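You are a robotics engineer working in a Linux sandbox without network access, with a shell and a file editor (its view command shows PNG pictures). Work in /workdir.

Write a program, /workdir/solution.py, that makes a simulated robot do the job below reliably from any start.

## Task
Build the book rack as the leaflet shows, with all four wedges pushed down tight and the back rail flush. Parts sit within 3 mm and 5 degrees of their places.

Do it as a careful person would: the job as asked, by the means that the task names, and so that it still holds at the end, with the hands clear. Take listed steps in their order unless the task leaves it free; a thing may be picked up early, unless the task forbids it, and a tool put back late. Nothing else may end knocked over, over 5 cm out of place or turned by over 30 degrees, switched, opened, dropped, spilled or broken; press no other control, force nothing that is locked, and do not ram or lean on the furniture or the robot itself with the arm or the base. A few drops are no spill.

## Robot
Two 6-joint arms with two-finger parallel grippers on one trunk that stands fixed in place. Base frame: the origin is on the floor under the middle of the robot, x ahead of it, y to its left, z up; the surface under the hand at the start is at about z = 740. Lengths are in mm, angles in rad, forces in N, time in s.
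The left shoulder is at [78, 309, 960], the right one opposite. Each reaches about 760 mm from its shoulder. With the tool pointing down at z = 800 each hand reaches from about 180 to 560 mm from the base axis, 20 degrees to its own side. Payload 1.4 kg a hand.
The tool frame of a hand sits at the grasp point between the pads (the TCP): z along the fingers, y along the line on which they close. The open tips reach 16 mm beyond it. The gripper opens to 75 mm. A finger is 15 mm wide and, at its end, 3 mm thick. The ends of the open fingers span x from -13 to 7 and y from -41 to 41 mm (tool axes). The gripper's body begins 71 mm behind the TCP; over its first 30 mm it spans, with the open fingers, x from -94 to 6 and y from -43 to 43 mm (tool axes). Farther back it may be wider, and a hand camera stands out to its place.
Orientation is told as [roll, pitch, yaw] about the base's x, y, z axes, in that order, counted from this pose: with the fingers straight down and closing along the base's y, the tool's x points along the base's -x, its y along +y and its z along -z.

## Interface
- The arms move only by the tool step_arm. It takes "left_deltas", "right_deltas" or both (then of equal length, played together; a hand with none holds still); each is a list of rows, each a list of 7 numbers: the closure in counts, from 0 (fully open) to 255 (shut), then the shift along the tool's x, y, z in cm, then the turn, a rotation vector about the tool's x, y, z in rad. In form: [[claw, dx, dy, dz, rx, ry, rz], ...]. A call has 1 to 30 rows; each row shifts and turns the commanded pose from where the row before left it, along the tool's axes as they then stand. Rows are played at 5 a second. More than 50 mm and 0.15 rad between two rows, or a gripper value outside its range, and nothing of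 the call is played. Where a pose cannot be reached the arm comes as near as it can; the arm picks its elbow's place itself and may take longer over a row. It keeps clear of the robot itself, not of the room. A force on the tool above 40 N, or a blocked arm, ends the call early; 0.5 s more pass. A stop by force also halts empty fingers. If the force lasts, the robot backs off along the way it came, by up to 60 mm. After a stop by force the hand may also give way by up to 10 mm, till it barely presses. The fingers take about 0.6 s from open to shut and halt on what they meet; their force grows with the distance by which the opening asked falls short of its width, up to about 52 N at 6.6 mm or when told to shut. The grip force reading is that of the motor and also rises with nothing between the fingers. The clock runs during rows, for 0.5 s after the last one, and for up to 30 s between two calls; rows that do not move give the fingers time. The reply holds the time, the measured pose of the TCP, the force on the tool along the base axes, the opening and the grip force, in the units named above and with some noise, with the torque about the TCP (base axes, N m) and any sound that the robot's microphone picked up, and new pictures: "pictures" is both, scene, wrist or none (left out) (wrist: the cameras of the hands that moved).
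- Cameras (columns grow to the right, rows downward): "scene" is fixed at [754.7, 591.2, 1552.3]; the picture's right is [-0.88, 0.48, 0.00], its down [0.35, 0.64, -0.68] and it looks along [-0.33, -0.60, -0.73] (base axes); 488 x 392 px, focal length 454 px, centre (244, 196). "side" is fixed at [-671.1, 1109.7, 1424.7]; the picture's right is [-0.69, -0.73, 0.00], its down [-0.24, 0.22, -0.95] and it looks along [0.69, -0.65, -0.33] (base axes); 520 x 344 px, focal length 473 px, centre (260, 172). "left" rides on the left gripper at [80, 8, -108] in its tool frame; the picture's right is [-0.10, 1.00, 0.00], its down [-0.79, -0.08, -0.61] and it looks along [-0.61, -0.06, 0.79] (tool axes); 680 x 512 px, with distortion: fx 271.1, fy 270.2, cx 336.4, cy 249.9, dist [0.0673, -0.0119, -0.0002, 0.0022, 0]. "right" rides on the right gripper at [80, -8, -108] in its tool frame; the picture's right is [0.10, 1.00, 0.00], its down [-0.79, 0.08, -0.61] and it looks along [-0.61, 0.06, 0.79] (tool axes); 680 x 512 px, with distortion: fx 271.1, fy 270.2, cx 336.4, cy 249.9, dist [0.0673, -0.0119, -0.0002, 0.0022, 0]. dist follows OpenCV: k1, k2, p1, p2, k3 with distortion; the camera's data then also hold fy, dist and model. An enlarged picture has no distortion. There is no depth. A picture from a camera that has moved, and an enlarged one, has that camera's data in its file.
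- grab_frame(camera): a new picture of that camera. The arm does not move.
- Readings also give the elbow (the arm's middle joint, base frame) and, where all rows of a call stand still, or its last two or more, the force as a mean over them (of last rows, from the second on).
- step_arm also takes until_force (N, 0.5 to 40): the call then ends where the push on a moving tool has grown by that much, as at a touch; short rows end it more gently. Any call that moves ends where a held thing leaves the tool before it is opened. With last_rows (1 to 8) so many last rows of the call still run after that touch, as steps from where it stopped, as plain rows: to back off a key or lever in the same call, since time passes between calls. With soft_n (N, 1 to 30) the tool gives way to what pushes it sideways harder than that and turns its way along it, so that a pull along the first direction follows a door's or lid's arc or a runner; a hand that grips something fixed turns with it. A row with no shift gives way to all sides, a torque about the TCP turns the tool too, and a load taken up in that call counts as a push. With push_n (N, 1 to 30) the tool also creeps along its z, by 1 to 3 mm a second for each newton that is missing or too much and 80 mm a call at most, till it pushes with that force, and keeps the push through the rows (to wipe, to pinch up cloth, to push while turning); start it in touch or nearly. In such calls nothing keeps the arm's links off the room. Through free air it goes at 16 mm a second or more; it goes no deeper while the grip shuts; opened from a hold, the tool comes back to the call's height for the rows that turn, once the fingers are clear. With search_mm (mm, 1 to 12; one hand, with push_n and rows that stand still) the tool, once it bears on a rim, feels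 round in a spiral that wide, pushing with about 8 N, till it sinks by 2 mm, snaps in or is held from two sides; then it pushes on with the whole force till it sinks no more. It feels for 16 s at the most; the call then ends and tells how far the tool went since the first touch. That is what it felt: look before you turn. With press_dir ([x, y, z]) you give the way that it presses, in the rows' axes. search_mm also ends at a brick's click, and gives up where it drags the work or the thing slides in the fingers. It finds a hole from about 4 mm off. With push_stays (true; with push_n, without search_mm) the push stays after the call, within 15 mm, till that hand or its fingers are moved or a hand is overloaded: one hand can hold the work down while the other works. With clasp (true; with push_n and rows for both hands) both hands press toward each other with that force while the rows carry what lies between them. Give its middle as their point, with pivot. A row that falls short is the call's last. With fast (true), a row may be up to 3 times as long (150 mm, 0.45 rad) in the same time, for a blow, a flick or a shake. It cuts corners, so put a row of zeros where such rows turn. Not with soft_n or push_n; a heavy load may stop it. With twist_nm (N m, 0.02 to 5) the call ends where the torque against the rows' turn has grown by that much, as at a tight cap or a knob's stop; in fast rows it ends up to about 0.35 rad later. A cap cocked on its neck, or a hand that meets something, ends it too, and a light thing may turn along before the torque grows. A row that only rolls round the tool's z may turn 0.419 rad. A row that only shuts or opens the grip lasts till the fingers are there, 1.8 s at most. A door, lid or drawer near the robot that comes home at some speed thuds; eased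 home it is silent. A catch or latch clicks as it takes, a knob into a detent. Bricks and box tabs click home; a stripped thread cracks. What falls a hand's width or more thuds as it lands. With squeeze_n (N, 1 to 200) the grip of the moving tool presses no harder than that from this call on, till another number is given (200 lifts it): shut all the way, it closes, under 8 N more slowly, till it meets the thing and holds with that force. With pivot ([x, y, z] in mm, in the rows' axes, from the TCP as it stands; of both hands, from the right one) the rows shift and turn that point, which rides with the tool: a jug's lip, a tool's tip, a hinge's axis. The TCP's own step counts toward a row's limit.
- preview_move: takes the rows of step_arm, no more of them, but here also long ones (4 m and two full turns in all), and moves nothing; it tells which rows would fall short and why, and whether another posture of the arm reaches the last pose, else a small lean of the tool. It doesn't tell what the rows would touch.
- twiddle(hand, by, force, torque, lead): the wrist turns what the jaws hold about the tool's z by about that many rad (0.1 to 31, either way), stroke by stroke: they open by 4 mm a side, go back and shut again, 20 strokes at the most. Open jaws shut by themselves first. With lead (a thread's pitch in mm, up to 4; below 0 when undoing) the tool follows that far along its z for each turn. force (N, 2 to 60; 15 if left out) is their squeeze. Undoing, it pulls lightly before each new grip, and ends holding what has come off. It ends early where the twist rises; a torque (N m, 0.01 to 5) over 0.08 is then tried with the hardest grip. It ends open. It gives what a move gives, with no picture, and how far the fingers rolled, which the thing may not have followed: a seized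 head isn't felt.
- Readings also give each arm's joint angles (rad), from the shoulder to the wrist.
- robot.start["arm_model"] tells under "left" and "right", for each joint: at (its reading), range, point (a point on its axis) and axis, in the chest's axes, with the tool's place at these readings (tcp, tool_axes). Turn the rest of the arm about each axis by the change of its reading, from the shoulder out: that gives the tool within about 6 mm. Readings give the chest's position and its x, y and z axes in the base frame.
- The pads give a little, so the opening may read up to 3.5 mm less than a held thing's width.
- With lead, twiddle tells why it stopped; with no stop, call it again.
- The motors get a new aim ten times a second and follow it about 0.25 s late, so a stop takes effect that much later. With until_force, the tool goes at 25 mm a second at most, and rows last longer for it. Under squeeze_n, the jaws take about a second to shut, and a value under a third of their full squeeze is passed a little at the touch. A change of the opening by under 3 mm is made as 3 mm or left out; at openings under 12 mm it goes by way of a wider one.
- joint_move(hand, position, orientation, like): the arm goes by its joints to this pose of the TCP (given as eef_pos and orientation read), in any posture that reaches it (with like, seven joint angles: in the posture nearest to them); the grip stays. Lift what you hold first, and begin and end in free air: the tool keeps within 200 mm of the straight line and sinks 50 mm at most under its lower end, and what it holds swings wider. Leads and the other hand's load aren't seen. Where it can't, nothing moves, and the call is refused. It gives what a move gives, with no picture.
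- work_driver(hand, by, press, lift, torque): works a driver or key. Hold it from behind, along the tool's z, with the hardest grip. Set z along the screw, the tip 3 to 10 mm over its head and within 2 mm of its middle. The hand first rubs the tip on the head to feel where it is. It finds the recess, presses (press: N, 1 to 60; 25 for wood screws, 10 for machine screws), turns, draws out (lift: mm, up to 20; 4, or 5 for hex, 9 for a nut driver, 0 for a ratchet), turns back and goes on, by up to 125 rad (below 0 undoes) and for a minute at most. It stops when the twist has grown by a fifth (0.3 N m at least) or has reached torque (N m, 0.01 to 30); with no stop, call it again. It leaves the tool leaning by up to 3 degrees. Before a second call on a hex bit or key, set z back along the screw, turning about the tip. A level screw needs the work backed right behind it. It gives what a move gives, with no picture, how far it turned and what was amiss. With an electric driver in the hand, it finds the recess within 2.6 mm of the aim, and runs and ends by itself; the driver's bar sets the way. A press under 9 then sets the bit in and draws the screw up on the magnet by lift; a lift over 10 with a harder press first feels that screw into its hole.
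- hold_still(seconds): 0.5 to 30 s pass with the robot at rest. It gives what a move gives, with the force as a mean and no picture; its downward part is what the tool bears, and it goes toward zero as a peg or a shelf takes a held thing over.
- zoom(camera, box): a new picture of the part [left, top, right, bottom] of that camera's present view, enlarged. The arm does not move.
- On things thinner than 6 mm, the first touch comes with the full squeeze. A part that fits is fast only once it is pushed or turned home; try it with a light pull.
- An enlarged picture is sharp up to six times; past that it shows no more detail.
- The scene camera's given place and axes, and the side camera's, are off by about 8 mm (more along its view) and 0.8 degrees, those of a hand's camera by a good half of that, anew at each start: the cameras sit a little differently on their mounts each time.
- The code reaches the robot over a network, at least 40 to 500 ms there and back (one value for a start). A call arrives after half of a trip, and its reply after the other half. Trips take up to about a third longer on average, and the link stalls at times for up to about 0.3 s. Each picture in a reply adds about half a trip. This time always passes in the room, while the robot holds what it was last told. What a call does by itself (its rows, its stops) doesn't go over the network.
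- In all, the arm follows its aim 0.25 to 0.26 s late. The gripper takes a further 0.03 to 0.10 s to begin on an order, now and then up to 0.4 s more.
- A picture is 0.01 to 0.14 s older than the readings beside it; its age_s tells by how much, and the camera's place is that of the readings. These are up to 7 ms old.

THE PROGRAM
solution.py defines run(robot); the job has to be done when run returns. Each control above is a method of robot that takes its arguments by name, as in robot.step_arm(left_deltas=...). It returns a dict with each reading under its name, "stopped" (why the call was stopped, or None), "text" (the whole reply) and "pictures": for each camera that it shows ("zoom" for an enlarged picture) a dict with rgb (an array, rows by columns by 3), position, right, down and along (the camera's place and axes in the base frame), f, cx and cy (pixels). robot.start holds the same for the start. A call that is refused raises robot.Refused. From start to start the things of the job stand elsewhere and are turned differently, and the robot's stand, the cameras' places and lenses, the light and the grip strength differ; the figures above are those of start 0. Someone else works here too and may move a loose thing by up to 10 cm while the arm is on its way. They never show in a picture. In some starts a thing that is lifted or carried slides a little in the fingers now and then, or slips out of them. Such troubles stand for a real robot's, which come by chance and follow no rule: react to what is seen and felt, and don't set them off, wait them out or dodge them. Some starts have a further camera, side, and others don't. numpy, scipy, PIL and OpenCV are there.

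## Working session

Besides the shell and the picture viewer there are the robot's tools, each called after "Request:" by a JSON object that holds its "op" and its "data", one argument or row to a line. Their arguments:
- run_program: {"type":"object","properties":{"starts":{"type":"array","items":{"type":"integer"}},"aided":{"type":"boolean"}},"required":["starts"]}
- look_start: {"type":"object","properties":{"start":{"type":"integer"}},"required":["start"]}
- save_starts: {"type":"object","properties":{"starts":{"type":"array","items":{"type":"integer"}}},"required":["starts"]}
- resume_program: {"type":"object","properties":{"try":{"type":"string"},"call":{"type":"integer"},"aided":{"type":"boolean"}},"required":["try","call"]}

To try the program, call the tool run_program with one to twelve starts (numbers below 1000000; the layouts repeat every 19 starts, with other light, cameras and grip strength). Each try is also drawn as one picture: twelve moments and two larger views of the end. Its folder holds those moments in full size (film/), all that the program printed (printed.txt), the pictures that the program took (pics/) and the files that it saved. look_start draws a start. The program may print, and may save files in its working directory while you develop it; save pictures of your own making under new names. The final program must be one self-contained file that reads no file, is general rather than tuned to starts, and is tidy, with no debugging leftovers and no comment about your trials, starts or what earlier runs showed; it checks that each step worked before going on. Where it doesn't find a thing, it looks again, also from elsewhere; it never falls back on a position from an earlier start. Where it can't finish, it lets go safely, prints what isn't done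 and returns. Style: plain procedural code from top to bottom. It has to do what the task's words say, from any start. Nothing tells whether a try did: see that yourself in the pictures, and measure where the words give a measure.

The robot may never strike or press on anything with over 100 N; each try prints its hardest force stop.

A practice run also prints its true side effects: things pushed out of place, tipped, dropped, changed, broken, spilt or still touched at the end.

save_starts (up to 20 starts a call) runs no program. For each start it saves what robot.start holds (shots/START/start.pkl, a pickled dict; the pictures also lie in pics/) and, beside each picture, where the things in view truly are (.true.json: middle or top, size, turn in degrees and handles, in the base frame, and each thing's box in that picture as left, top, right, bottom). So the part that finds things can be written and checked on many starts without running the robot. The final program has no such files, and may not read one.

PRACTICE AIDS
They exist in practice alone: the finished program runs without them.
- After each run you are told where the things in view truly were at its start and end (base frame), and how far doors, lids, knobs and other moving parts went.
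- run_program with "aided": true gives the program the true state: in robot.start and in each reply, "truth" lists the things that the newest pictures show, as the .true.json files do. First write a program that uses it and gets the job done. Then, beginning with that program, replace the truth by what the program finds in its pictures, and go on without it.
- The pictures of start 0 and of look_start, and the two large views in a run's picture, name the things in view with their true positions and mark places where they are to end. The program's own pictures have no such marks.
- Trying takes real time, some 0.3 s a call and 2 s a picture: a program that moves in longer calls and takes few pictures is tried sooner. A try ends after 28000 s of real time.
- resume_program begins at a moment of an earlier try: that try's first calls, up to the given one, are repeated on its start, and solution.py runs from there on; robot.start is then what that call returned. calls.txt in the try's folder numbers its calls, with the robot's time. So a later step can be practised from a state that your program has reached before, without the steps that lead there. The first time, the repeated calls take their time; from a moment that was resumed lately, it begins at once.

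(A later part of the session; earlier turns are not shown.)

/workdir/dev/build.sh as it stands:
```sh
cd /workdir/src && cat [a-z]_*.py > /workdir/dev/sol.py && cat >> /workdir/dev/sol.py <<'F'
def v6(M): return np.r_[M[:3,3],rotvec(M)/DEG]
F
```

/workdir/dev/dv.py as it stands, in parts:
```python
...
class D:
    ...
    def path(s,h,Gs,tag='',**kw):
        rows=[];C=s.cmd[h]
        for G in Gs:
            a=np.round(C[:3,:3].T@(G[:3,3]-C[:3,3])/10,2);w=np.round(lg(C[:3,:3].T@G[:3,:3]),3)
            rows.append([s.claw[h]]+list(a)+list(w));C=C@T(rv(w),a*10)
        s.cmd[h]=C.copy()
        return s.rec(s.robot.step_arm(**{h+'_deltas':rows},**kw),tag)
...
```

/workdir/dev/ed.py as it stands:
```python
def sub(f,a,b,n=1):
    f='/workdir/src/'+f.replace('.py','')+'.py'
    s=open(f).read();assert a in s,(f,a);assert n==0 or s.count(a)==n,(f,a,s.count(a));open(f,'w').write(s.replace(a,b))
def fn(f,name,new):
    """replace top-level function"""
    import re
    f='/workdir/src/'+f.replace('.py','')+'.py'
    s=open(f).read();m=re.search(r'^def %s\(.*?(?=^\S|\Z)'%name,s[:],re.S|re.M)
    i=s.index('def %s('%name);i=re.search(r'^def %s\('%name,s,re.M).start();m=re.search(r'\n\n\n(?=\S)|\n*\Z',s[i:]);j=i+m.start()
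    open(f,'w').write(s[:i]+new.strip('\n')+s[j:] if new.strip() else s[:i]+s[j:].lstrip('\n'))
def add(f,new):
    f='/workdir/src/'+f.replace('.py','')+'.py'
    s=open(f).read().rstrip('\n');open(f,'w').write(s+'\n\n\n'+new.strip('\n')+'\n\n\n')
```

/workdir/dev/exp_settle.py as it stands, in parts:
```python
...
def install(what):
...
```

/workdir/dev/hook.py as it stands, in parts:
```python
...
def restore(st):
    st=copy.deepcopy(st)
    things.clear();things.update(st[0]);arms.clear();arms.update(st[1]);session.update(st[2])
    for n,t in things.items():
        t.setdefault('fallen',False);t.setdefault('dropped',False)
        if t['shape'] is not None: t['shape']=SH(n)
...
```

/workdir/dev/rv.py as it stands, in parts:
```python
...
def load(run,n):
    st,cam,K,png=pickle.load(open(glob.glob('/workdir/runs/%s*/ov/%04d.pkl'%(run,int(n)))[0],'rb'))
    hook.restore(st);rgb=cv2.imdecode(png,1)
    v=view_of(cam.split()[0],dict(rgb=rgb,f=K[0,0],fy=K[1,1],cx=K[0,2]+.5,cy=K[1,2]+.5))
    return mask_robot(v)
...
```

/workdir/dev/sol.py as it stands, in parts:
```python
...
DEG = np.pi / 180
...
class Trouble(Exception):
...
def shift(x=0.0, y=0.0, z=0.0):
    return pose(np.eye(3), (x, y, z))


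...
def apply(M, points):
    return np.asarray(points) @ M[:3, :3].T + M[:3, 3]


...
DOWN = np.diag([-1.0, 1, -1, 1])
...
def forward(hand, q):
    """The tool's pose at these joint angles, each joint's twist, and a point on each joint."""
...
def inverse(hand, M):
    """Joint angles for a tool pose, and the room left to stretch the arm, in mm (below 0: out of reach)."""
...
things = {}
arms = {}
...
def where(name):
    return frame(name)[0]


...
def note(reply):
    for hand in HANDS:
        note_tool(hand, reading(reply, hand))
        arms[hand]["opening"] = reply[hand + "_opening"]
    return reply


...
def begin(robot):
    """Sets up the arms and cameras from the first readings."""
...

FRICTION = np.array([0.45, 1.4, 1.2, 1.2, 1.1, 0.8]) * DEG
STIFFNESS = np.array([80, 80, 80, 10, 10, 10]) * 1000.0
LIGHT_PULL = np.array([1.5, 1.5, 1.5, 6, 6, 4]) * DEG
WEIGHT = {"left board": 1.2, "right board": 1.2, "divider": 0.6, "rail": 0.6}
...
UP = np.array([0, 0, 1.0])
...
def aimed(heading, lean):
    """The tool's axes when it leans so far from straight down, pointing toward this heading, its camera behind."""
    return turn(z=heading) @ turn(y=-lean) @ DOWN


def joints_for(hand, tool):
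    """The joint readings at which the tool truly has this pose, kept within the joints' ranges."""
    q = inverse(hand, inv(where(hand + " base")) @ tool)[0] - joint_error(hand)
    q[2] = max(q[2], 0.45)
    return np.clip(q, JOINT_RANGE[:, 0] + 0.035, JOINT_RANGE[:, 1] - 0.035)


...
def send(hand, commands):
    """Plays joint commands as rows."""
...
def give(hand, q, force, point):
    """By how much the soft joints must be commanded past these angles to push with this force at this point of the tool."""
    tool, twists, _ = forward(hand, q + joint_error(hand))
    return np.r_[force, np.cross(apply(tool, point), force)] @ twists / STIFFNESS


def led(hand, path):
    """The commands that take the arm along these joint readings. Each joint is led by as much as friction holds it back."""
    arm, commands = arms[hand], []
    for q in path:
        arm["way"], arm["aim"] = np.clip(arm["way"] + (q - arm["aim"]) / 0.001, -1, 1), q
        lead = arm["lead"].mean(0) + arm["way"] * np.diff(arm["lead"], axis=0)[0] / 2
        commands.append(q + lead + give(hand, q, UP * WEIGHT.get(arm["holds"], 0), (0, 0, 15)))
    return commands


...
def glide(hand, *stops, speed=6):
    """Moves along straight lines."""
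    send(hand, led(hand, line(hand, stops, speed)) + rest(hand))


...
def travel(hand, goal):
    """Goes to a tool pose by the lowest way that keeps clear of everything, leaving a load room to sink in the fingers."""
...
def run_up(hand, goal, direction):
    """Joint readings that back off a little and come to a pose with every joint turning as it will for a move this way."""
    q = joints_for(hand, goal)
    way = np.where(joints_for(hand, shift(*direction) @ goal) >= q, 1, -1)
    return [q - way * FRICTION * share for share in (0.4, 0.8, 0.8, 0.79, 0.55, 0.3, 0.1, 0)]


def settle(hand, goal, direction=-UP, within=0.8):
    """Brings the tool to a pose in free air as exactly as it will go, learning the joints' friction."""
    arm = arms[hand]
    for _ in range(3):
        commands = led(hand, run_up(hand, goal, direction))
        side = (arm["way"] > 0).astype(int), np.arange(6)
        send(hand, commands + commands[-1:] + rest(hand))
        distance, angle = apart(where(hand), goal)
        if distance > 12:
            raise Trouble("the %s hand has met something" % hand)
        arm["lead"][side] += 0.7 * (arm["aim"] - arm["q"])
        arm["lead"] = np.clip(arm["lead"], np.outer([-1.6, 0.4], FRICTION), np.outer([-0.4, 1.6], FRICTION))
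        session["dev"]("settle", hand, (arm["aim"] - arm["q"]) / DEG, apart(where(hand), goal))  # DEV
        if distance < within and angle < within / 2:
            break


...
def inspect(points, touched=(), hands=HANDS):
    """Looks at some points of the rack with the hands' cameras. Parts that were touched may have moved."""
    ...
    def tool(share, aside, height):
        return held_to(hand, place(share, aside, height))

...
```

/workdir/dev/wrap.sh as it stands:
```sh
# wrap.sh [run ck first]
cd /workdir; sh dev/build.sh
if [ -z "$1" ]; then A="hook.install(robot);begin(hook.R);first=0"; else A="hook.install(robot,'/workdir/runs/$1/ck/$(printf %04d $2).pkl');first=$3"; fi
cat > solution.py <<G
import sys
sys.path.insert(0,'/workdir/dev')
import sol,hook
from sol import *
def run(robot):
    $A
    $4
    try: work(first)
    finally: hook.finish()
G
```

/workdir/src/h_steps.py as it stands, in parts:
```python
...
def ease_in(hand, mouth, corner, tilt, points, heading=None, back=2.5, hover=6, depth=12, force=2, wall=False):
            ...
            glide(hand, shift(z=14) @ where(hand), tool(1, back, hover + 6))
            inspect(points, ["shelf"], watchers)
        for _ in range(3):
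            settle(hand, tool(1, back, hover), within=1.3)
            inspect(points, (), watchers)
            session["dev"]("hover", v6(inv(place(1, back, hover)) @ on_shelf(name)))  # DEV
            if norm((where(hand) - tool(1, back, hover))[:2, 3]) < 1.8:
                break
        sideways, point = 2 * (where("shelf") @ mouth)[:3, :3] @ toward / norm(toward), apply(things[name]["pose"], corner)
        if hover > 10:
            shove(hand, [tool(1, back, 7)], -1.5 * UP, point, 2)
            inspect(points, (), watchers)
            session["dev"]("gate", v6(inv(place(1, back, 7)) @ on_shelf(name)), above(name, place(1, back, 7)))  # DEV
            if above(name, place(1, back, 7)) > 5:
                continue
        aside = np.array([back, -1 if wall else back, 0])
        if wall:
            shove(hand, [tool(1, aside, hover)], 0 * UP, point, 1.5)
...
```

```bash
cd /workdir; cat > /tmp/l.py <<'E'
import sys,glob,pickle,numpy as np
sys.path.insert(0,'/workdir/dev')
import sol
from sol import *
np.set_printoptions(precision=2,suppress=True,linewidth=200)
log=pickle.load(open('runs/043_start161/log.pkl','rb'))
for n,k,kw,rep,a in log[-50:]:
    h='left';q=np.delete(np.array(rep[h+'_joint angles']),2)
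    print(n,len(kw['left_deltas']),(a[h]['aim']-q)/DEG,rep['left_ft_force'],rep['left_eef_pos'])
E
python3 /tmp/l.py
```

```text
353 9 [-0.11 -0.16 -0.2   0.87 -0.06 -0.09] [3.2, 0.1, -0.7] [391.4, 216.4, 843.1]
354 8 [ 0.04  0.23 -0.54  0.42 -0.26  0.67] [-0.1, -0.6, -1.5] [378.0, 128.1, 872.0]
356 11 [ 0.1  -0.02 -0.25 -0.34 -0.05  0.15] [-0.2, 0.1, -0.2] [376.7, 127.1, 854.5]
357 11 [ 0.12 -0.24 -0.29 -0.06 -0.04  0.17] [-2.8, -0.9, -1.6] [377.5, 126.7, 853.2]
358 11 [-0.28  0.06 -0.08  0.34 -0.04 -0.28] [-1.3, -0.1, -1.1] [378.9, 124.3, 855.2]
359 11 [-0.21  0.07  0.08 -0.23 -0.15  0.13] [-1.4, 0.6, -0.9] [378.4, 125.1, 856.0]
360 11 [ 0.14 -0.22  0.18 -0.4   0.03  0.13] [-1.7, -0.3, -2.0] [378.9, 126.4, 855.1]
361 11 [ 0.14  0.19 -0.06  0.06  0.26  0.19] [-0.8, 0.2, -0.5] [380.2, 125.2, 857.2]
362 11 [ 0.15 -0.32 -0.36  0.34 -0.02  0.03] [0.3, -0.2, -0.5] [378.9, 126.8, 852.8]
363 11 [-0.07  0.31  0.15 -0.35 -0.13  0.03] [-0.9, 0.5, -0.8] [379.6, 125.6, 857.2]
364 11 [-0.19  0.32 -0.14  0.34 -0.13 -0.37] [1.0, -0.1, -0.4] [379.8, 124.3, 856.5]
365 11 [-0.07  0.03 -0.09  0.05 -0.24  0.04] [0.4, 0.4, -0.5] [379.2, 125.9, 854.7]
366 11 [ 0.16  0.09 -0.1  -0.12  0.16  0.15] [0.6, 0.2, -1.2] [379.1, 126.1, 856.1]
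367 11 [ 0.22 -0.37  0.01 -0.06  0.04  0.16] [0.5, -0.6, -1.4] [379.8, 126.6, 853.5]
368 11 [ 0.17  0.04  0.01 -0.06  0.16  0.04] [-1.7, 0.2, -0.5] [379.6, 125.7, 855.5]
369 11 [-0.06 -0.31  0.24 -0.35 -0.13  0.22] [-1.2, 0.1, -1.3] [378.9, 125.7, 854.4]
370 11 [-0.17  0.04  0.    0.17 -0.01 -0.35] [0.9, 0.0, -1.1] [379.5, 124.8, 855.3]
371 11 [ 0.06 -0.19  0.11 -0.06  0.16  0.05] [2.0, 0.5, -1.8] [379.6, 125.1, 855.3]
372 21 [-0.17  0.1  -0.4  -0.12  0.05  0.22] [-1.4, 0.9, -0.8] [376.9, 125.1, 854.5]
373 21 [ 0.06  0.04 -0.12 -0.12 -0.01  0.16] [-0.7, 0.7, -1.2] [378.8, 126.3, 854.9]
374 21 [ 0.06 -0.19 -0.12  0.17  0.16 -0.07] [1.4, -0.3, -0.9] [379.1, 125.4, 854.5]
375 21 [-0.06  0.04 -0.   -0.06  0.05  0.22] [1.3, 0.1, -1.4] [379.2, 125.4, 855.7]
376 21 [ 0.06  0.04 -0.01 -0.23  0.39  0.57] [-0.5, 0.1, -1.4] [379.2, 125.1, 856.2]
377 21 [ 0.06 -0.36 -0.01 -0.06 -0.01  0.22] [0.9, -0.6, -1.7] [379.3, 126.2, 853.8]
378 21 [-0.05  0.22 -0.12  0.28  0.16  0.05] [0.1, -0.5, -0.8] [380.1, 124.6, 856.7]
379 21 [-0.05  0.1  -0.18  0.05 -0.01 -0.18] [-1.5, 0.1, -1.7] [378.7, 125.9, 855.7]
380 21 [-0.05 -0.19  0.28 -0.12  0.05  0.17] [4.1, -0.6, -0.5] [380.6, 125.2, 855.9]
381 21 [ 0.06 -0.18  0.11 -0.06  0.05  0.22] [1.6, -0.5, 0.2] [380.0, 125.2, 855.0]
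382 21 [ 0.06  0.04 -0.12  0.05  0.16  0.22] [1.7, 0.1, -1.0] [379.7, 125.3, 855.4]
383 21 [ 0.18 -0.07 -0.01  0.05  0.05  0.05] [-1.6, -0.5, -0.7] [380.1, 125.6, 855.1]
384 21 [ 0.18 -0.18  0.22 -0.52  0.17  0.45] [-1.6, -0.6, -1.2] [379.1, 126.5, 855.6]
385 21 [-0.05 -0.07 -0.13  0.17  0.05  0.17] [-3.5, 0.4, -0.8] [379.5, 125.4, 854.6]
386 21 [ 0.18  0.22 -0.13 -0.23  0.17  0.45] [3.7, -0.4, -0.1] [379.3, 125.6, 856.6]
387 21 [-0.05  0.05  0.1  -0.06  0.17  0.22] [1.4, -0.2, -0.3] [380.1, 125.0, 856.4]
388 16 [ 0.23 -0.18 -0.53 -0.12  0.97  1.77] [0.0, 0.7, -0.5] [377.1, 125.0, 854.0]
389 16 [ 0.35 -0.18 -0.3  -0.12  0.45  0.85] [1.8, 0.2, -1.0] [378.5, 126.4, 854.5]
390 16 [ 0.18  0.22 -0.01 -0.12  0.28  0.45] [0.6, -1.2, -0.6] [379.8, 125.6, 857.1]
391 16 [ 0.18 -0.3  -0.3   0.05  0.05  0.34] [0.4, 0.2, -1.6] [378.6, 126.2, 853.0]
392 16 [ 0.06 -0.18 -0.01 -0.06  0.05  0.22] [2.8, 0.5, -0.6] [379.5, 125.6, 854.7]
393 16 [-0.05 -0.18  0.39 -0.35  0.17  0.17] [4.9, -0.7, 0.1] [379.9, 124.8, 856.1]
394 16 [ 0.06 -0.07 -0.13  0.17  0.05  0.17] [0.0, -1.1, -1.0] [379.3, 125.7, 854.5]
395 16 [ 0.06  0.1   0.27 -0.4  -0.01  0.23] [1.9, 0.1, -0.6] [380.2, 126.1, 857.0]
396 16 [ 0.06 -0.07 -0.01 -0.06  0.05  0.23] [0.1, 0.1, -1.0] [379.6, 125.3, 855.5]
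397 16 [-0.05 -0.18 -0.3   0.28 -0.01 -0.06] [-2.9, -0.9, -2.1] [378.7, 125.6, 853.7]
398 16 [-0.05  0.1   0.1   0.05 -0.12  0.17] [-0.1, -0.8, -1.1] [380.6, 125.2, 856.4]
399 16 [ 0.06  0.1  -0.01 -0.12  0.28 -0.06] [-1.1, -0.8, -0.2] [379.8, 125.1, 856.8]
400 16 [-0.05  0.05 -0.13  0.28 -0.12 -0.23] [1.0, -1.5, -0.2] [380.1, 125.4, 855.1]
401 16 [ 0.06 -0.18  0.22 -0.35  0.05  0.34] [1.7, 0.1, -0.7] [379.7, 126.1, 855.2]
402 16 [ 0.06  0.22 -0.19  0.17 -0.01  0.05] [-1.7, -1.0, -0.6] [379.9, 125.8, 856.0]
403 16 [-0.05  0.05  0.27 -0.4  -0.24  0.34] [-0.9, -0.8, -1.0] [380.4, 125.9, 856.4]
```

```bash
cd /workdir; sed -n 85,131p src/c_filter.py; cat > /tmp/l.py <<'E'
import sys,glob,pickle,numpy as np
log=pickle.load(open('runs/043_start161/log.pkl','rb'))
for n,k,kw,rep,a in log:
    if n in(370,380,395):
        print(n);print(np.array(kw['left_deltas']))
print(log[-1][3].keys())
E
python3 /tmp/l.py
```

```text
def note_tool(hand, tool):
    """Takes in a reading of the tool's pose. The farther an arm has moved, the less is left of its passing errors."""
    q = inverse(hand, tool)[0]
    moved = max(0, norm(q - arms[hand]["q"]) - 0.002)
    keep = np.exp(-moved / 0.5 - 0.15 * min(1, moved / 0.01))
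    things[hand + " slack"]["angles"] *= keep
    doubt(hand + " slack", SLACK * (1 - keep ** 2), keep)
    arms[hand]["q"] = q


def note(reply):
    for hand in HANDS:
        note_tool(hand, reading(reply, hand))
        arms[hand]["opening"] = reply[hand + "_opening"]
    return reply


def camera_pose(picture):
    u, _, v = np.linalg.svd(np.c_[picture["right"], picture["down"], picture["along"]])
    return pose(u @ v, picture["position"])


def begin(robot):
    """Sets up the arms and cameras from the first readings."""
    things.clear()
    arms.clear()
    start = robot.start
    session.update(robot=robot, cov=np.zeros((0, 0)), dice=np.random.default_rng(0), lenses={})
    for hand in HANDS:
        tool = reading(start, hand)
        arms[hand] = {"q": inverse(hand, tool)[0], "command": tool, "claw": 0, "holds": None,
                      "way": np.zeros(6), "push": np.zeros(6), "lead": np.outer([-1, 1], [0.45, 1.4, 1.2, 1.2, 1.1, 0.8]) * DEG}
        arms[hand]["aim"] = arms[hand]["q"]
        believe(hand + " base", spread(8, 8, 8, 0.4, 0.4, 0.4), pose=np.eye(4))
        believe(hand + " offset", np.diag(np.array([0.8, 0.8, 0.8, 3.5, 2, 2]) * DEG) ** 2, angles=np.zeros(6))
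        believe(hand + " slack", SLACK, angles=np.zeros(6))
        mount = arms[hand]["mount"] = inv(tool) @ camera_pose(start["pictures"][hand])
        believe(hand + " camera", spread(3.5, 3.5, 7, 0.4, 0.4, 0.4), parent=hand, pose=mount)
    for name, picture in start["pictures"].items():
        session["lenses"][name] = {key: picture[key] for key in ("f", "cx", "cy")} | {"size": picture["rgb"].shape[1::-1]}
        if name not in HANDS:
            believe(name + " camera", spread(7, 7, 11, 0.7, 0.7, 0.7), pose=camera_pose(picture))
    note(start)


370
[[ 2.55e+02 -1.71e+00  3.20e-01 -1.47e+00 -2.30e-02 -3.80e-02  3.90e-02]
 [ 2.55e+02 -4.90e-01  1.30e-01 -3.80e-01 -6.00e-03 -9.00e-03  1.10e-02]
 [ 2.55e+02 -0.00e+00 -0.00e+00  0.00e+00 -0.00e+00 -0.00e+00 -0.00e+00]
 [ 2.55e+02  3.20e-01 -3.00e-02  2.20e-01  3.00e-03  5.00e-03 -7.00e-03]
 [ 2.55e+02  2.47e+00 -5.90e-01  2.01e+00  3.10e-02  5.50e-02 -5.50e-02]
 [ 2.55e+02  3.00e-01 -1.00e-01  2.40e-01  4.00e-03  6.00e-03 -7.00e-03]
 [ 2.55e+02  2.40e-01 -7.00e-02  1.90e-01  3.00e-03  5.00e-03 -5.00e-03]
 [ 2.55e+02  1.20e-01 -4.00e-02  1.00e-01  2.00e-03  3.00e-03 -3.00e-03]
 [ 2.55e+02 -0.00e+00  0.00e+00  0.00e+00 -0.00e+00 -0.00e+00  0.00e+00]
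 [ 2.55e+02 -0.00e+00  0.00e+00  0.00e+00 -0.00e+00 -0.00e+00  0.00e+00]
 [ 2.55e+02 -1.19e+00  2.10e-01 -1.06e+00 -1.60e-02 -2.80e-02  2.70e-02]]
380
[[ 2.55e+02 -1.90e+00  3.60e-01 -1.56e+00 -2.20e-02 -4.40e-02  4.70e-02]
 [ 2.55e+02 -8.60e-01  2.20e-01 -6.70e-01 -1.10e-02 -1.60e-02  1.90e-02]
 [ 2.55e+02  0.00e+00  0.00e+00  0.00e+00  0.00e+00 -0.00e+00  0.00e+00]
 [ 2.55e+02  3.40e-01 -2.00e-02  2.20e-01  3.00e-03  6.00e-03 -7.00e-03]
 [ 2.55e+02  2.66e+00 -5.20e-01  1.87e+00  2.70e-02  6.10e-02 -6.70e-02]
 [ 2.55e+02  0.00e+00 -1.00e-01  1.80e-01  4.00e-03  2.00e-03  1.00e-03]
 [ 2.55e+02  1.00e-01 -3.00e-02  8.00e-02  1.00e-03  2.00e-03 -2.00e-03]
 [ 2.55e+02  9.00e-02 -3.00e-02  7.00e-02  1.00e-03  2.00e-03 -2.00e-03]
 [ 2.55e+02  9.00e-02 -3.00e-02  8.00e-02  2.00e-03  2.00e-03 -2.00e-03]
 [ 2.55e+02  9.00e-02 -2.00e-02  7.00e-02  1.00e-03  2.00e-03 -2.00e-03]
 [ 2.55e+02  1.00e-01 -3.00e-02  7.00e-02  1.00e-03  2.00e-03 -2.00e-03]
 [ 2.55e+02  9.00e-02 -3.00e-02  8.00e-02  1.00e-03  2.00e-03 -2.00e-03]
 [ 2.55e+02  9.00e-02 -3.00e-02  7.00e-02  1.00e-03  2.00e-03 -2.00e-03]
 [ 2.55e+02  9.00e-02 -2.00e-02  8.00e-02  1.00e-03  2.00e-03 -2.00e-03]
 [ 2.55e+02  9.00e-02 -3.00e-02  7.00e-02  1.00e-03  2.00e-03 -2.00e-03]
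 [ 2.55e+02  1.00e-01 -3.00e-02  7.00e-02  2.00e-03  2.00e-03 -2.00e-03]
 [ 2.55e+02  9.00e-02 -3.00e-02  8.00e-02  1.00e-03  2.00e-03 -2.00e-03]
 [ 2.55e+02  9.00e-02 -3.00e-02  7.00e-02  1.00e-03  2.00e-03 -2.00e-03]
 [ 2.55e+02 -0.00e+00  0.00e+00  0.00e+00 -0.00e+00 -0.00e+00 -0.00e+00]
 [ 2.55e+02 -0.00e+00  0.00e+00  0.00e+00 -0.00e+00 -0.00e+00 -0.00e+00]
 [ 2.55e+02 -1.27e+00  2.10e-01 -1.08e+00 -1.50e-02 -3.30e-02  3.20e-02]]
395
[[ 2.55e+02 -1.72e+00  3.40e-01 -1.47e+00 -1.90e-02 -4.50e-02  4.80e-02]
 [ 2.55e+02 -5.00e-01  1.30e-01 -3.80e-01 -7.00e-03 -1.00e-02  1.10e-02]
 [ 2.55e+02  0.00e+00 -0.00e+00  0.00e+00  0.00e+00  0.00e+00 -0.00e+00]
 [ 2.55e+02  3.30e-01 -3.00e-02  2.00e-01  3.00e-03  7.00e-03 -8.00e-03]
 [ 2.55e+02  2.59e+00 -2.80e-01  1.48e+00  1.50e-02  6.30e-02 -6.10e-02]
 [ 2.55e+02 -5.00e-02 -2.80e-01  3.40e-01  7.00e-03  7.00e-03 -1.40e-02]
 [ 2.55e+02  1.00e-02 -1.30e-01  2.30e-01  6.00e-03  3.00e-03  2.00e-03]
 [ 2.55e+02  1.20e-01 -3.00e-02  1.00e-01  1.00e-03  3.00e-03 -3.00e-03]
 [ 2.55e+02  1.20e-01 -4.00e-02  1.00e-01  2.00e-03  2.00e-03 -3.00e-03]
 [ 2.55e+02  1.20e-01 -3.00e-02  1.00e-01  1.00e-03  3.00e-03 -2.00e-03]
 [ 2.55e+02  1.10e-01 -4.00e-02  9.00e-02  1.00e-03  3.00e-03 -3.00e-03]
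 [ 2.55e+02  6.00e-02 -2.00e-02  5.00e-02  1.00e-03  1.00e-03 -1.00e-03]
 [ 2.55e+02  6.00e-02 -1.00e-02  5.00e-02  1.00e-03  1.00e-03 -1.00e-03]
 [ 2.55e+02  0.00e+00 -0.00e+00 -0.00e+00 -0.00e+00  0.00e+00 -0.00e+00]
 [ 2.55e+02  0.00e+00 -0.00e+00 -0.00e+00 -0.00e+00  0.00e+00 -0.00e+00]
 [ 2.55e+02 -1.19e+00  2.20e-01 -1.06e+00 -1.20e-02 -3.70e-02  3.60e-02]]
dict_keys(['stopped', 't', 'left_eef_pos', 'left_orientation', 'left_ft_force', 'left_ft_torque', 'left_opening', 'left_finger_force', 'left_joint angles', 'left_elbow', 'right_eef_pos', 'right_orientation', 'right_ft_force', 'right_ft_torque', 'right_opening', 'right_finger_force', 'right_joint angles', 'right_elbow', "left joints allow a turn about the tool's z of", 'chest position', 'chest axes'])
```

```bash
cd /workdir; cat > /tmp/l.py <<'E'
import sys,glob,pickle,numpy as np
sys.path.insert(0,'/workdir/dev')
import sol
from sol import *
np.set_printoptions(precision=2,suppress=True,linewidth=200)
for r in ['161','162','157']:
  r='runs/041_start'+r
  log=pickle.load(open(r+'/log.pkl','rb'))
  for h in('left','right'):
    E=[]
    for n,k,kw,rep,a in log:
        if k=='step_arm' and h+'_deltas' in kw:
            q=np.delete(np.array(rep[h+'_joint angles']),2)
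            E.append(np.r_[n,(inverse(h,a[h]['c'])[0]-q)/DEG, np.array(rep[h+'_ft_torque'])])
    E=np.array(E)
    print(r,h)
    for c in np.array_split(E,6): print('  ',int(c[0,0]),np.median(c[:,1:7],0),np.median(c[:,7:],0))
E
python3 /tmp/l.py; cat > /tmp/l2.py <<'E'
import sys,glob,pickle,numpy as np
log=pickle.load(open('runs/043_start161/log.pkl','rb'))
for n,k,kw,rep,a in log[-48::3]:
    print(n,rep['left_ft_torque'])
E
python3 /tmp/l2.py
```

```text
runs/041_start161 left
   1 [ 0.11 -0.06 -0.4  -0.04  0.06  0.14] [ 0.    0.02 -0.01]
   194 [ 0.07  0.06 -0.47  0.11  0.01  0.02] [ 0.03  0.05 -0.01]
   322 [ 0.11  0.11 -0.7   0.35  0.13  0.02] [ 0.02  0.03 -0.01]
   408 [ 0.15  0.15 -0.87  0.35  0.17  0.11] [ 0.02  0.04 -0.01]
   501 [ 0.2   0.17 -1.09  0.7   0.24  0.13] [ 0.04  0.05 -0.01]
   592 [ 0.25  0.21 -0.99  1.1   0.38  0.3 ] [0.04 0.06 0.  ]
runs/041_start161 right
   2 [-0.09  0.2  -0.44  0.17 -0.12 -0.05] [-0.01  0.01 -0.01]
   102 [ 0.02 -0.06 -0.61  0.05 -0.18  0.04] [0.01 0.01 0.01]
   178 [-0.02 -0.06 -0.45  0.31  0.02 -0.13] [-0.02 -0.01  0.01]
   241 [-0.03 -0.11 -0.26  0.15 -0.06 -0.  ] [ 0.02 -0.01  0.01]
   657 [-0.06  0.37 -0.3   0.42 -0.05 -0.14] [ 0.01 -0.01 -0.01]
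   717 [ 0.05  0.27 -0.7   0.41 -0.18 -0.1 ] [ 0.   -0.01  0.  ]
runs/041_start162 left
   1 [ 0.09  0.08 -0.11  0.36  0.06 -0.  ] [ 0.01  0.   -0.01]
   80 [ 0.07 -0.1  -0.46  0.12  0.09  0.16] [ 0.    0.   -0.01]
   168 [ 0.09  0.14 -0.42  0.23  0.06  0.13] [0.02 0.01 0.01]
   287 [-0.06  0.05 -0.47  0.63  0.11  0.05] [ 0.   -0.02 -0.01]
   328 [ 0.04  0.12 -0.39  0.55  0.19  0.24] [ 0.01  0.   -0.01]
   402 [-0.    0.38 -0.27  0.83  0.27  0.13] [ 0.01  0.06 -0.01]
runs/041_start162 right
   2 [ 0.03  0.03 -0.45  0.09 -0.03  0.05] [0.   0.04 0.  ]
   135 [-0.02  0.24 -0.43  0.26 -0.06 -0.04] [ 0.   -0.01  0.01]
   249 [ 0.01  0.24 -0.35  0.32  0.03  0.01] [-0.01  0.01  0.  ]
   395 [-0.05  0.28 -0.44  0.38  0.05  0.06] [-0.01  0.    0.01]
   488 [-0.11  0.17 -0.9   0.35 -0.35 -0.01] [-0.02  0.    0.01]
   572 [-0.09  0.28 -0.88  0.37 -0.46 -0.04] [-0.01  0.01  0.01]
runs/041_start157 left
   1 [ 0.11  0.11 -0.45 -0.05  0.05  0.05] [ 0.01 -0.03  0.01]
   105 [-0.05 -0.07 -0.19 -0.02  0.09  0.09] [0.   0.01 0.01]
   195 [ 0.05 -0.12 -0.   -0.4   0.02  0.01] [0.   0.   0.01]
   265 [ 0.06 -0.11 -0.07 -0.05  0.04  0.01] [0.03 0.01 0.01]
   298 [ 0.14 -0.12  0.11 -0.41  0.05  0.1 ] [0.03 0.   0.  ]
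   361 [-0.02  0.1   0.27  0.34  0.1   0.06] [ 0.02 -0.01  0.  ]
runs/041_start157 right
   2 [-0.07 -0.1  -0.15  0.27  0.09  0.18] [0.   0.02 0.01]
   53 [ 0.01 -0.05 -0.16  0.18 -0.07 -0.01] [ 0.   -0.01  0.01]
   162 [-0.08  0.07 -0.17  0.01 -0.06 -0.07] [0.01 0.   0.  ]
   226 [-0.01  0.12 -0.23  0.22 -0.11  0.09] [0.   0.01 0.01]
   335 [-0.09  0.52  0.11  0.29 -0.11  0.09] [0.   0.01 0.01]
   397 [ 0.02  0.21 -0.31  0.04 -0.21  0.01] [ 0.01 -0.01  0.01]
356 [0.03, 0.03, 0.01]
359 [-0.01, -0.03, 0.03]
362 [0.02, 0.01, 0.02]
365 [0.03, 0.02, 0.03]
368 [-0.02, -0.02, 0.02]
371 [0.0, 0.08, -0.02]
374 [0.04, 0.01, 0.02]
377 [0.01, 0.01, -0.01]
380 [0.0, 0.07, -0.01]
383 [-0.01, 0.03, 0.05]
386 [0.07, 0.09, 0.04]
389 [0.04, 0.03, 0.03]
392 [0.07, 0.07, 0.04]
395 [0.11, 0.05, 0.05]
398 [0.07, -0.02, 0.07]
401 [0.08, 0.08, 0.03]
```

```bash
cd /workdir; cat > solution.py <<'E'
import sys
sys.path.insert(0,'/workdir/dev')
import sol,hook
from sol import *
np.set_printoptions(precision=2,suppress=True,linewidth=200)
def offset(hand):
    """mean of command - q over approaches from both sides, using big rows only"""
    q0=arms[hand]['aim'].copy();E=[]
    for s in (1,-1,1,-1):
        send(hand,[q0-s*3*FRICTION,q0-s*3*FRICTION,q0-s*1.5*FRICTION,q0,q0+s*FRICTION,q0+s*2*FRICTION,q0+s*2*FRICTION])
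        E.append(inverse(hand,arms[hand]['command'])[0]-arms[hand]['q'])
    send(hand,[q0])
    return np.mean(E,0)/DEG
def run(robot):
    hook.install(robot);begin(hook.R)
    print(robot.preview_move(left_deltas=[[0,0,0,0,0,0,0]])['text'])
    hand='left'
    goal=shift(380,125,900)@aimed(-90,40)
    q=joints_for(hand,goal);q1=arms[hand]['q']
    send(hand,[q1+(q-q1)*s for s in np.linspace(0,1,30)]);arms[hand]['aim']=q
    print('start',offset(hand));print('again',offset(hand))
    w=np.array([1,1,1,-1,1,1])*FRICTION
    for i in range(5): send(hand,[q-2*w]+[q-2*w*s for s in np.linspace(1,0,28)])
    print('small fwd rows (0.07F) x140',offset(hand))
    for i in range(5): send(hand,[q+2*w]+[q+2*w*s for s in np.linspace(1,0,28)])
    print('small back rows x140',offset(hand))
    for i in range(5): send(hand,[q-6*w]+[q-6*w*s for s in np.linspace(1,0,27)])
    print('0.22F fwd rows x135',offset(hand))
    for i in range(5): send(hand,[q-0.6*w]+[q-0.6*w*s for s in np.linspace(1,0,28)])
    print('0.02F fwd rows x140',offset(hand))
    c=arms[hand]['command']
    r=robot.joint_move(hand=hand,position=c[:3,3].tolist(),orientation=Rotation.from_matrix((c@DOWN)[:3,:3]).as_euler('xyz').tolist());print(r['text']);note(r)
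    print('after joint_move',offset(hand))
E
```

```text
(no output)
```

Request:
{"op": "run_program", "data": {
  "starts": [161]
}}

```text
start 161: the program ran to its end; ended at 205 s after 58 calls; force stops 0; side effects: none; picture: runs/044_start161/film.png
truly, at the start (base frame, mm): maple shelf middle [565.0, 182.0, 759.0], turned 134.0 degrees; walnut end board middle [565.0, 355.0, 806.0], turned -90.0 degrees; walnut end board middle [565.0, -215.0, 806.0], turned -90.0 degrees; cherry wedge middle [390.0, 360.0, 782.0], turned -90.0 degrees; cherry wedge middle [390.0, 310.0, 782.0], turned -90.0 degrees; cherry wedge middle [390.0, 260.0, 782.0], turned -90.0 degrees; cherry wedge middle [390.0, 210.0, 782.0], turned -90.0 degrees; cherry divider middle [565.0, -285.0, 793.0], turned -90.0 degrees; notched back rail middle [404.0, -173.0, 754.0], turned 78.0 degrees
truly, at the end (base frame, mm): maple shelf middle [565.0, 182.0, 759.0], turned 134.0 degrees; walnut end board middle [565.0, 355.0, 806.0], turned -90.0 degrees; walnut end board middle [565.0, -215.0, 806.0], turned -90.0 degrees; cherry wedge middle [390.0, 360.0, 782.0], turned -90.0 degrees; cherry wedge middle [390.0, 310.0, 782.0], turned -90.0 degrees; cherry wedge middle [390.0, 260.0, 782.0], turned -90.0 degrees; cherry wedge middle [390.0, 210.0, 782.0], turned -90.0 degrees; cherry divider middle [565.0, -285.0, 793.0], turned -90.0 degrees; notched back rail middle [404.0, -173.0, 754.0], turned 78.0 degrees
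every row is in reach
start [ 0.11 -0.09 -0.19 -0.25  0.07  0.15]
again [-0.01 -0.27 -0.03 -0.12  0.06  0.03]
small fwd rows (0.07F) x140 [ 0.23 -0.36 -0.02 -0.35  0.59  0.77]
small back rows x140 [ 0.02 -0.19  0.02 -0.43  0.06  0.23]
0.22F fwd rows x135 [-0.17 -0.15 -0.   -0.36 -0.14  0.15]
0.02F fwd rows x140 [-0.17 -0.35  0.08 -0.32 -0.15  0.17]
t: 195.4
left_eef_pos: [385.9, 121.8, 910.6]
left_orientation: [0.049, -0.72, -1.613]
left_ft_force: [1.4, 0.6, 2.0]
left_ft_torque: [-0.07, -0.05, -0.09]
left_opening: 75.0
left_finger_force: 0.0
left_joint angles: [0.305, 0.22, 0.0, 1.922, 0.717, 0.897, -1.19]
left_elbow: [134.1, 277.1, 1218.2]
right_eef_pos: [284.5, -426.5, 1002.1]
right_orientation: [-0.01, 0.023, -0.016]
right_ft_force: [-0.4, 0.8, -0.2]
right_ft_torque: [0.0, 0.01, -0.02]
right_opening: 75.0
right_finger_force: 0.1
right_joint angles: [-0.431, 0.113, 0.0, 1.623, 1.422, 1.59, -0.415]
right_elbow: [105.1, -321.0, 1222.2]
chest position: [0.1, -0.1, 960.0]
chest axes: [[1.0, 0.0, 0.0], [0.0, 1.0, 0.0], [0.0, 0.0, 1.0]]
after joint_move [-0.11 -0.23 -0.22  0.07 -0.12 -0.04]
```

```bash
cd /workdir; python3 dev/sum.py 032 033 039 | sed -E 's/ (drag|[lr]b[0-9]+|s-?[0-9.]+|sq\([^)]*\)|flush[-0-9.]+)//g' | cut -c1-330; diff dev/src_038/h_steps.py src/h_steps.py
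```

```text
032_start121
032_start122
032_start123
032_start124 d-grasp[-2.58, -0.22, -3.22]
032_start125 <131 ['row 12 (row 12: the arm would meet the other arm; short by> <132 the right hand was stopped: row 12 (row 12: the arm would me>
032_start126 s-grasp[-1.41, 0.57, -3.67]
032_start127 <93 the right board is not where it was>
032_start128 w4-press21 w2-grasp[1.39, -3.07, -0.09] w1-grasp[1.78, -3.26, -0.05] gate7 gate5
032_start129
033_start130 w4-miss(3,-0,-0)@191
033_start131
033_start132
033_start133 d-miss(-0,-3,-0)@334 gate11
033_start134 w3-miss(3,-3,-2)@241 w1-miss(-2,-1,-0)@322
033_start135
033_start136 s-grasp[0.01, -4.01, 2.13] lb-grasp[-1.16, 0.07, -3.38]
033_start137 <35 the right hand was stopped: stopped in row 9 (right hand): t> <64 no hand can reach the rail> <74 no hand can reach the rail> <84 no hand can reach the rail>
033_start138 <24 the rail is not where it was> <44 the rail is not where it was> <64 the rail is not where it was> <84 the rail is not where it was>
033_start139
033_start140 <28 the right hand was stopped: stopped in row 7 (right hand): t>
033_start141
039_start121 <28 rail [335.03 -25.98 921.03 -2.32 9.95 20.39]> <29 heard thud> <31 dropped rail> <69 the rail was not found> <102 the rail was not found> <137 no hand can reach the rail>
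039_start122 <394 rail [ 470.18 -434.56 925.72 5.71 10.48 -80.78]> <395 heard thud> <397 dropped rail>
039_start123 w2-grasp[1.07, -3.58, 0.97] w1-grasp[1.66, -4.01, 2.15] <423 rail [523.67 -26.16 891.16 4.63 7.86 -7.82]> <424 heard thud> <426 dropped rail> r-grasp[6.61, -1.22, 4.0]
039_start124 <34 rail [ 360.94 -131.66 845.13 -0.91 -9.05 -11.59]> <35 heard thud> <37 dropped rail> <219 the wedge 4 is not where it was> <276 the wedge 4 was not found> <323 the wedge 4 was not found> <370 the wedge 4 was not found>
039_start125 <272 wedge 2 [358.38 114.33 844.28 -7.05 17.86 -1.46]> <275 dropped wedge 2> <291 no hand can reach the wedge 2> <306 no hand can reach the wedge 2> <315 no hand can reach the wedge 2>
039_start126 <420 rail [500.92 -72.94 935.34 4.52 3.39 -0.78]> <421 heard thud> <423 dropped rail>
039_start127 <34 rail [ 407.7 -425.69 894.69 -8.18 -7.18 -89.54]> <35 heard thud> <37 dropped rail> s-grasp[-1.57, -0.92, -3.72] <67 no hand can reach the rail> <80 no hand can reach the rail> <93 no hand can reach the rail>
039_start128 d-grasp[3.25, 0.71, 0.38] <421 rail [ 507.95 -117.97 930.12 1.84 8.79 -13.48]> <422 heard thud> <424 dropped rail>
039_start129 <44 rail [ 343.16 -226.73 927.76 -2.98 -8.26 -7.04]> <45 heard thud> <47 dropped rail> <480 rail [ 458.92 -260.03 926.74 -6.94 -4.16 -57.77]> <481 heard thud> <483 dropped rail>
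039_start130 s-grasp[-3.46, -0.22, -2.77] w4-grasp[-0.16, -3.26, 1.9] <152 wedge 4 [333.67 256.89 899.1 1.04 9.43 0.01]> <153 heard thud> <155 dropped wedge 4> <284 wedge 2 [353.42 87.59 850.65 -3.93 -6.08 -0.51]> <287 dropped wedge 2> <311 no hand can reach the wedge 2> <322 no hand can reach the wedge 2> <333 no hand can reach
039_start131 <422 rail [ 459.28 -429.75 926.31 -8.32 -6.94 -88.34]> <423 heard thud> <425 dropped rail> <433 no hand can reach the rail> <439 no hand can reach the rail> <445 no hand can reach the rail>
039_start144 w4-miss(4,2,-3)@173 w4-miss(4,0,-3)@183 w4-miss(5,-1,-3)@193 w4-miss(5,-0,-3)@203 w4-miss(5,-0,-3)@213 <213 the wedge 4 does not go in> w4-miss(5,1,-3)@233 w4-miss(5,0,-3)@243 w4-miss(5,-2,-3)@253 w4-miss(5,-1,-3)@265 w4-miss(6,-1,-3)@276 <276 the wedge 4 does not go in> w4-miss(1,2,-4)@295 w4-miss(4,1,-3)@306 w4-mi
161c161
< def ease_in(hand, mouth, corner, tilt, points, heading=None, back=2.5, hover=6, depth=12, force=2):
---
> def ease_in(hand, mouth, corner, tilt, points, heading=None, back=2.5, hover=6, depth=12, force=2, wall=False):
164c164,165
<     mouth is the part's place on the shelf when that corner is level with the rim. With a heading, the other hand watches from there."""
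---
>     mouth is the part's place on the shelf when that corner is level with the rim. With a heading, the other hand watches from there.
>     Where a wall stands over the opening, the part goes down along it."""
196c197,200
<         shove(hand, [tool(1, back, -2)], -force * UP, point, 1.5)
---
>         aside = np.array([back, -1 if wall else back, 0])
>         if wall:
>             shove(hand, [tool(1, aside, hover)], 0 * UP, point, 1.5)
>         shove(hand, [tool(1, aside, -2)], -force * UP, point, 1.5)
236,239c240,246
<     shove(hand, [held_to(hand, shift(z=-2) @ spot)], -1 * UP, speed=2)
<     inspect(points, (), [hand])
<     session["dev"]("stood", v6(inv(spot) @ on_shelf(name)))  # DEV
<     here = on_shelf(name)
---
>     for force in (1, 1.7, 2.4):
>         shove(hand, [held_to(hand, shift(z=-2) @ spot)], -force * UP, speed=2)
>         inspect(points, (), [hand])
>         session["dev"]("stood", v6(inv(spot) @ on_shelf(name)))  # DEV
>         here = on_shelf(name)
>         if here[2, 3] < 39.4:
>             break
263c270
<     ease_in(hand, mouth, (5 * side, -4.5, 0), (-2, 8 * side, 0), points, depth=18)
---
>     ease_in(hand, mouth, (5 * side, -4.5, 0), (-2, 8 * side, 0), points, depth=18, wall=True)
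```

```bash
cd /workdir; cat > /tmp/e.py <<'E'
import sys;sys.path.insert(0,'/workdir/dev')
from ed import *
sub('e_motion','''FRICTION = np.array([0.45, 1.4, 1.2, 1.2, 1.1, 0.8]) * DEG
''','''FRICTION = np.array([0.5, 1.55, 1.1, 1.3, 1.2, 0.85]) * DEG
SAG = np.array([0, -0.1, -0.4, 0.3, 0, 0]) * DEG
''')
sub('c_filter','''"lead": np.outer([-1, 1], [0.45, 1.4, 1.2, 1.2, 1.1, 0.8]) * DEG}''','''"friction": FRICTION, "sag": SAG}''')
sub('e_motion','''        lead = arm["lead"].mean(0) + arm["way"] * np.diff(arm["lead"], axis=0)[0] / 2
        commands.append(q + lead + give(hand, q, UP * WEIGHT.get(arm["holds"], 0), (0, 0, 15)))''',
'''        lead = arm["sag"] + arm["way"] * arm["friction"]
        commands.append(q + lead + give(hand, q, UP * WEIGHT.get(arm["holds"], 0), (0, 0, 15)))''')
sub('e_motion','(0.4, 0.8, 0.8, 0.79, 0.55, 0.3, 0.1, 0)','(0.4, 0.8, 0.8, 0.79, 0.65, 0.5, 0.36, 0.23, 0.11, 0)')
sub('e_motion','''learning the joints' friction."""''','''learning the joints' friction and sag."""''')
sub('e_motion','''        side = (arm["way"] > 0).astype(int), np.arange(6)
''','''        way = np.sign(arm["way"])
''')
sub('e_motion','''        arm["lead"][side] += 0.7 * (arm["aim"] - arm["q"])
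        arm["lead"] = np.clip(arm["lead"], np.outer([-1.6, 0.4], FRICTION), np.outer([-0.4, 1.6], FRICTION))
''','''        short = arm["aim"] - arm["q"]
        arm["friction"] = np.clip(arm["friction"] + 0.2 * way * short, 0.75 * FRICTION, 1.3 * FRICTION)
        arm["sag"] = np.clip(arm["sag"] + 0.45 * short, -2.5 * DEG, 2.5 * DEG)
''')
sub('h_steps','''    Where a wall stands over the opening, the part goes down along it."""''','''    Where a wall stands over the opening, every second try goes down along it."""''')
sub('h_steps','''        sideways, point = 2 * (where("shelf") @ mouth)[:3, :3] @ toward / norm(toward), apply(things[name]["pose"], corner)
''','''        aside, push = np.array([back, back, 0]), 2 * toward / norm(toward)
        if wall and again % 2:
            aside, push = np.array([back, -1, 0]), toward * (2.3, 0.6, 0)
        sideways, point = (where("shelf") @ mouth)[:3, :3] @ push, apply(things[name]["pose"], corner)
''')
sub('h_steps','''        aside = np.array([back, -1 if wall else back, 0])
        if wall:
''','''        if aside[1] < 0:
''')
E
python3 /tmp/e.py; python3 - <<'E'
s=open('/workdir/dev/hook.py').read()
s=s.replace("    for n,t in things.items():\n        t.setdefault","    for a in arms.values():\n        if 'lead' in a: L=a.pop('lead');a['sag']=L.mean(0);a['friction']=sol.FRICTION\n    for n,t in things.items():\n        t.setdefault")
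open('/workdir/dev/hook.py','w').write(s)
E
sh dev/build.sh; sed -n 160,215p src/h_steps.py; awk '$1>=160 && $1<=180' runs/041_start154/dev.txt | cut -c1-200
```

```text
def ease_in(hand, mouth, corner, tilt, points, heading=None, back=2.5, hover=6, depth=12, force=2, wall=False):
    """Works the held part into a tight opening: tilted, one corner first, over to the walls beside it, then straight down.

    mouth is the part's place on the shelf when that corner is level with the rim. With a heading, the other hand watches from there.
    Where a wall stands over the opening, every second try goes down along it."""
    name, corner = arms[hand]["holds"], np.array(corner, float)
    toward, watchers = np.sign(corner) * (1, 1, 0), [hand] if heading is None else [hand, OTHER[hand]]

    def place(share, aside, height):
        return shift(z=height) @ mouth @ shift(*corner - aside * toward) @ turn(*share * np.array(tilt)) @ shift(*-corner)

    def tool(share, aside, height):
        return held_to(hand, place(share, aside, height))

    travel(hand, tool(1, back + 1.5, hover + 28))
    if heading is not None:
        watch(OTHER[hand], apply(where("shelf"), np.mean(points, 0)), heading, 120)
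    inspect(points, [name], watchers)
    for again in range(5):
        if again:
            relax(hand)
            glide(hand, shift(z=14) @ where(hand), tool(1, back, hover + 6))
            inspect(points, ["shelf"], watchers)
        for _ in range(3):
            settle(hand, tool(1, back, hover), within=1.3)
            inspect(points, (), watchers)
            session["dev"]("hover", v6(inv(place(1, back, hover)) @ on_shelf(name)))  # DEV
            if norm((where(hand) - tool(1, back, hover))[:2, 3]) < 1.8:
                break
        aside, push = np.array([back, back, 0]), 2 * toward / norm(toward)
        if wall and again % 2:
            aside, push = np.array([back, -1, 0]), toward * (2.3, 0.6, 0)
        sideways, point = (where("shelf") @ mouth)[:3, :3] @ push, apply(things[name]["pose"], corner)
        if hover > 10:
            shove(hand, [tool(1, back, 7)], -1.5 * UP, point, 2)
            inspect(points, (), watchers)
            session["dev"]("gate", v6(inv(place(1, back, 7)) @ on_shelf(name)), above(name, place(1, back, 7)))  # DEV
            if above(name, place(1, back, 7)) > 5:
                continue
        if aside[1] < 0:
            shove(hand, [tool(1, aside, hover)], 0 * UP, point, 1.5)
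        shove(hand, [tool(1, aside, -2)], -force * UP, point, 1.5)
        shove(hand, [tool(1, 0, -3)], sideways - 2 * UP, point, 0.7)
        shove(hand, [tool(0, 0, -5)], sideways - 2 * UP, point)
        shove(hand, [tool(0, 0.3, -depth)], -(force + 1) * UP, point)
        inspect(points, ["shelf"], watchers)
        session["dev"]("in", v6(inv(mouth) @ on_shelf(name)))  # DEV
        if above(name, mouth) < -5:
            return
    raise Trouble("the %s does not go in" % name)


def bear_down(hand, name, force, point):
    """Pushes a gripped part straight down at one of its points."""
    relax(hand)
162 373 see right camera shelf:180/4/0.70/3 shelf:180/8/0.67/3 shelf:180/28/0.72/6 rightB:129/0/0.90/2 leftB:88/1/0.97/0 rail:59/0/1.00/7 stands:31/0/1.00/1 divider:12/0/0.88/0 w4:53/0/0.99/1
163 378 settle right [ 0.05  0.    0.44 -0.34 -0.38 -0.05] [2.92 0.39]
164 380 settle right [ 0.1   0.26 -0.04 -0.1  -0.08  0.09] [2.06 0.09]
165 383 settle right [-0.17 -0.11 -0.06 -0.15 -0.24 -0.41] [1.03 0.31]
166 383 see right camera shelf:260/5/0.89/3 rightB:113/0/0.94/1 leftB:108/1/0.76/1 rail:32/0/1.00/1 stands:17/0/1.00/0 w4:56/0/1.00/0
167 386 grasp error [-0.2  -0.37  0.03  0.1  -0.19  0.28]
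168 388 closed 9.1 [-0.25 -0.26 -0.04 -0.01 -0.19  0.28]
173 412 TROUBLE the right hand has met something
173 412 CHECKPOINT trouble real 473
```

```bash
cd /workdir; cat > /tmp/l.py <<'E'
import sys,glob,pickle,numpy as np
sys.path.insert(0,'/workdir/dev')
import sol
from sol import *
np.set_printoptions(precision=2,suppress=True,linewidth=200)
log=pickle.load(open('runs/041_start154/log.pkl','rb'))
for n,k,kw,rep,a in log:
    if 168<=n<=177:
        h='right';q=np.delete(np.array(rep[h+'_joint angles']),2)
        print(n,k,len(kw.get(h+'_deltas',[])),rep['t'],'aim',a[h]['aim']/DEG,'\n    cmd-q',(inverse(h,a[h]['c'])[0]-q)/DEG,rep[h+'_ft_force'],rep[h+'_eef_pos'],'aim pos',forward(h,a[h]['aim'])[0][:3,3])
E
python3 /tmp/l.py; ls runs/041_start154/ov | awk -F. '$1>=166 && $1<=190' | tr '\n' ' '; ls runs/041_start154/film
```

```text
168 step_arm 3 387.9 aim [ 49.33  38.68  85.91  55.1  128.    95.96] 
    cmd-q [-0.13  0.09 -0.21 -0.01 -0.57 -0.47] [-3.6, -4.1, 0.3] [389.7, -20.8, 844.4] aim pos [389.48 -20.73 844.41]
169 step_arm 1 388.7 aim [ 49.37  38.65  86.03  55.01 128.19  96.31] 
    cmd-q [-0.13  0.09 -0.21 -0.01 -0.57 -0.47] [-1.9, -4.6, 0.8] [389.9, -20.4, 844.5] aim pos [389.7 -20.8 844.4]
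170 step_arm 9 391.2 aim [ 49.39  36.14  80.73  62.92 128.3   96.38] 
    cmd-q [ 0.02  1.72  5.27 -7.78 -0.4  -0.05] [2.2, 3.6, -0.8] [390.4, -20.5, 879.6] aim pos [390.16 -20.52 884.4 ]
171 step_arm 30 403.0 aim [ -2.16  18.9  112.05  39.08  40.98 -91.64] 
    cmd-q [ 21.41   7.76  18.87 -16.98  35.52  76.19] [8.7, 6.8, 4.0] [402.8, -109.3, 1007.5] aim pos [ 431.94 -217.22  881.73]
172 step_arm 30 409.6 aim [ -2.16  18.9  112.05  39.08  40.98 -91.64] 
    cmd-q [ 29.73   9.8  -39.25  25.86  50.01 109.16] [-0.3, 0.3, 2.5] [437.6, -217.2, 934.9] aim pos [ 431.94 -217.22  881.73]
173 step_arm 6 411.5 aim [ -2.16  18.9  112.05  39.08  40.98 -91.64] 
    cmd-q [ 1.23  1.87 -7.88 10.31  6.42 -0.72] [0.6, -7.9, 14.0] [441.0, -208.9, 922.6] aim pos [ 431.94 -217.22  881.73]
174 step_arm 0 412.3 aim [ -2.16  18.9  112.05  39.08  40.98 -91.64] 
    cmd-q [ 1.48  2.89  2.08 -1.58  7.53 -0.35] [-0.3, -7.7, 14.2] [441.5, -208.9, 922.7] aim pos [ 431.94 -217.22  881.73]
175 step_arm 0 413.8 aim [ -2.16  18.9  112.05  39.08  40.98 -91.64] 
    cmd-q [ 1.37  2.89  2.02 -1.41  7.53 -0.35] [1.1, -8.2, 13.4] [442.3, -208.7, 922.9] aim pos [ 431.94 -217.22  881.73]
176 step_arm 2 414.8 aim [ -3.62  16.13 109.76  40.41  33.1  -91.33] 
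    cmd-q [ 1.54  3.01  2.31 -1.7   8.16 -0.23] [-1.7, -1.2, 3.1] [442.6, -208.8, 926.0] aim pos [ 442.3 -208.7  922.9]
177 step_arm 12 417.9 aim [ -3.84  12.93 100.37  53.15  32.54 -91.69] 
    cmd-q [  0.32   3.19   8.54 -12.07   0.6    0.13] [0.9, -0.6, -0.5] [442.9, -209.2, 978.6] aim pos [ 443.02 -208.89  980.87]
0166.jpg 0166.pkl 0181.jpg 0181.pkl 0186.jpg 0186.pkl 0189.jpg 0189.pkl 00_0s.png
01_27s.png
02_73s.png
03_122s.png
04_179s.png
05_259s.png
06_364s.png
07_509s.png
08_701s.png
09_822s.png
10_962s.png
11_1083s.png
```

```bash
cd /workdir; cat > /tmp/e.py <<'E'
import sys;sys.path.insert(0,'/workdir/dev')
from ed import *
sub('h_steps','''    travel(hand, tool(1, back + 1.5, hover + 28))
''','''    travel(hand, tool(1, back + np.array([1.5, 13 if wall else 1.5, 0]), hover + 28))
''')
sub('h_steps','''    inspect(points, [name], watchers)
    for again in range(5):
''','''    inspect(points, [name], watchers)
    if wall:
        glide(hand, tool(1, back + 1.5, hover + 12))
    for again in range(5):
''')
E
python3 /tmp/e.py; sh dev/wrap.sh
```

```text
(no output)
```

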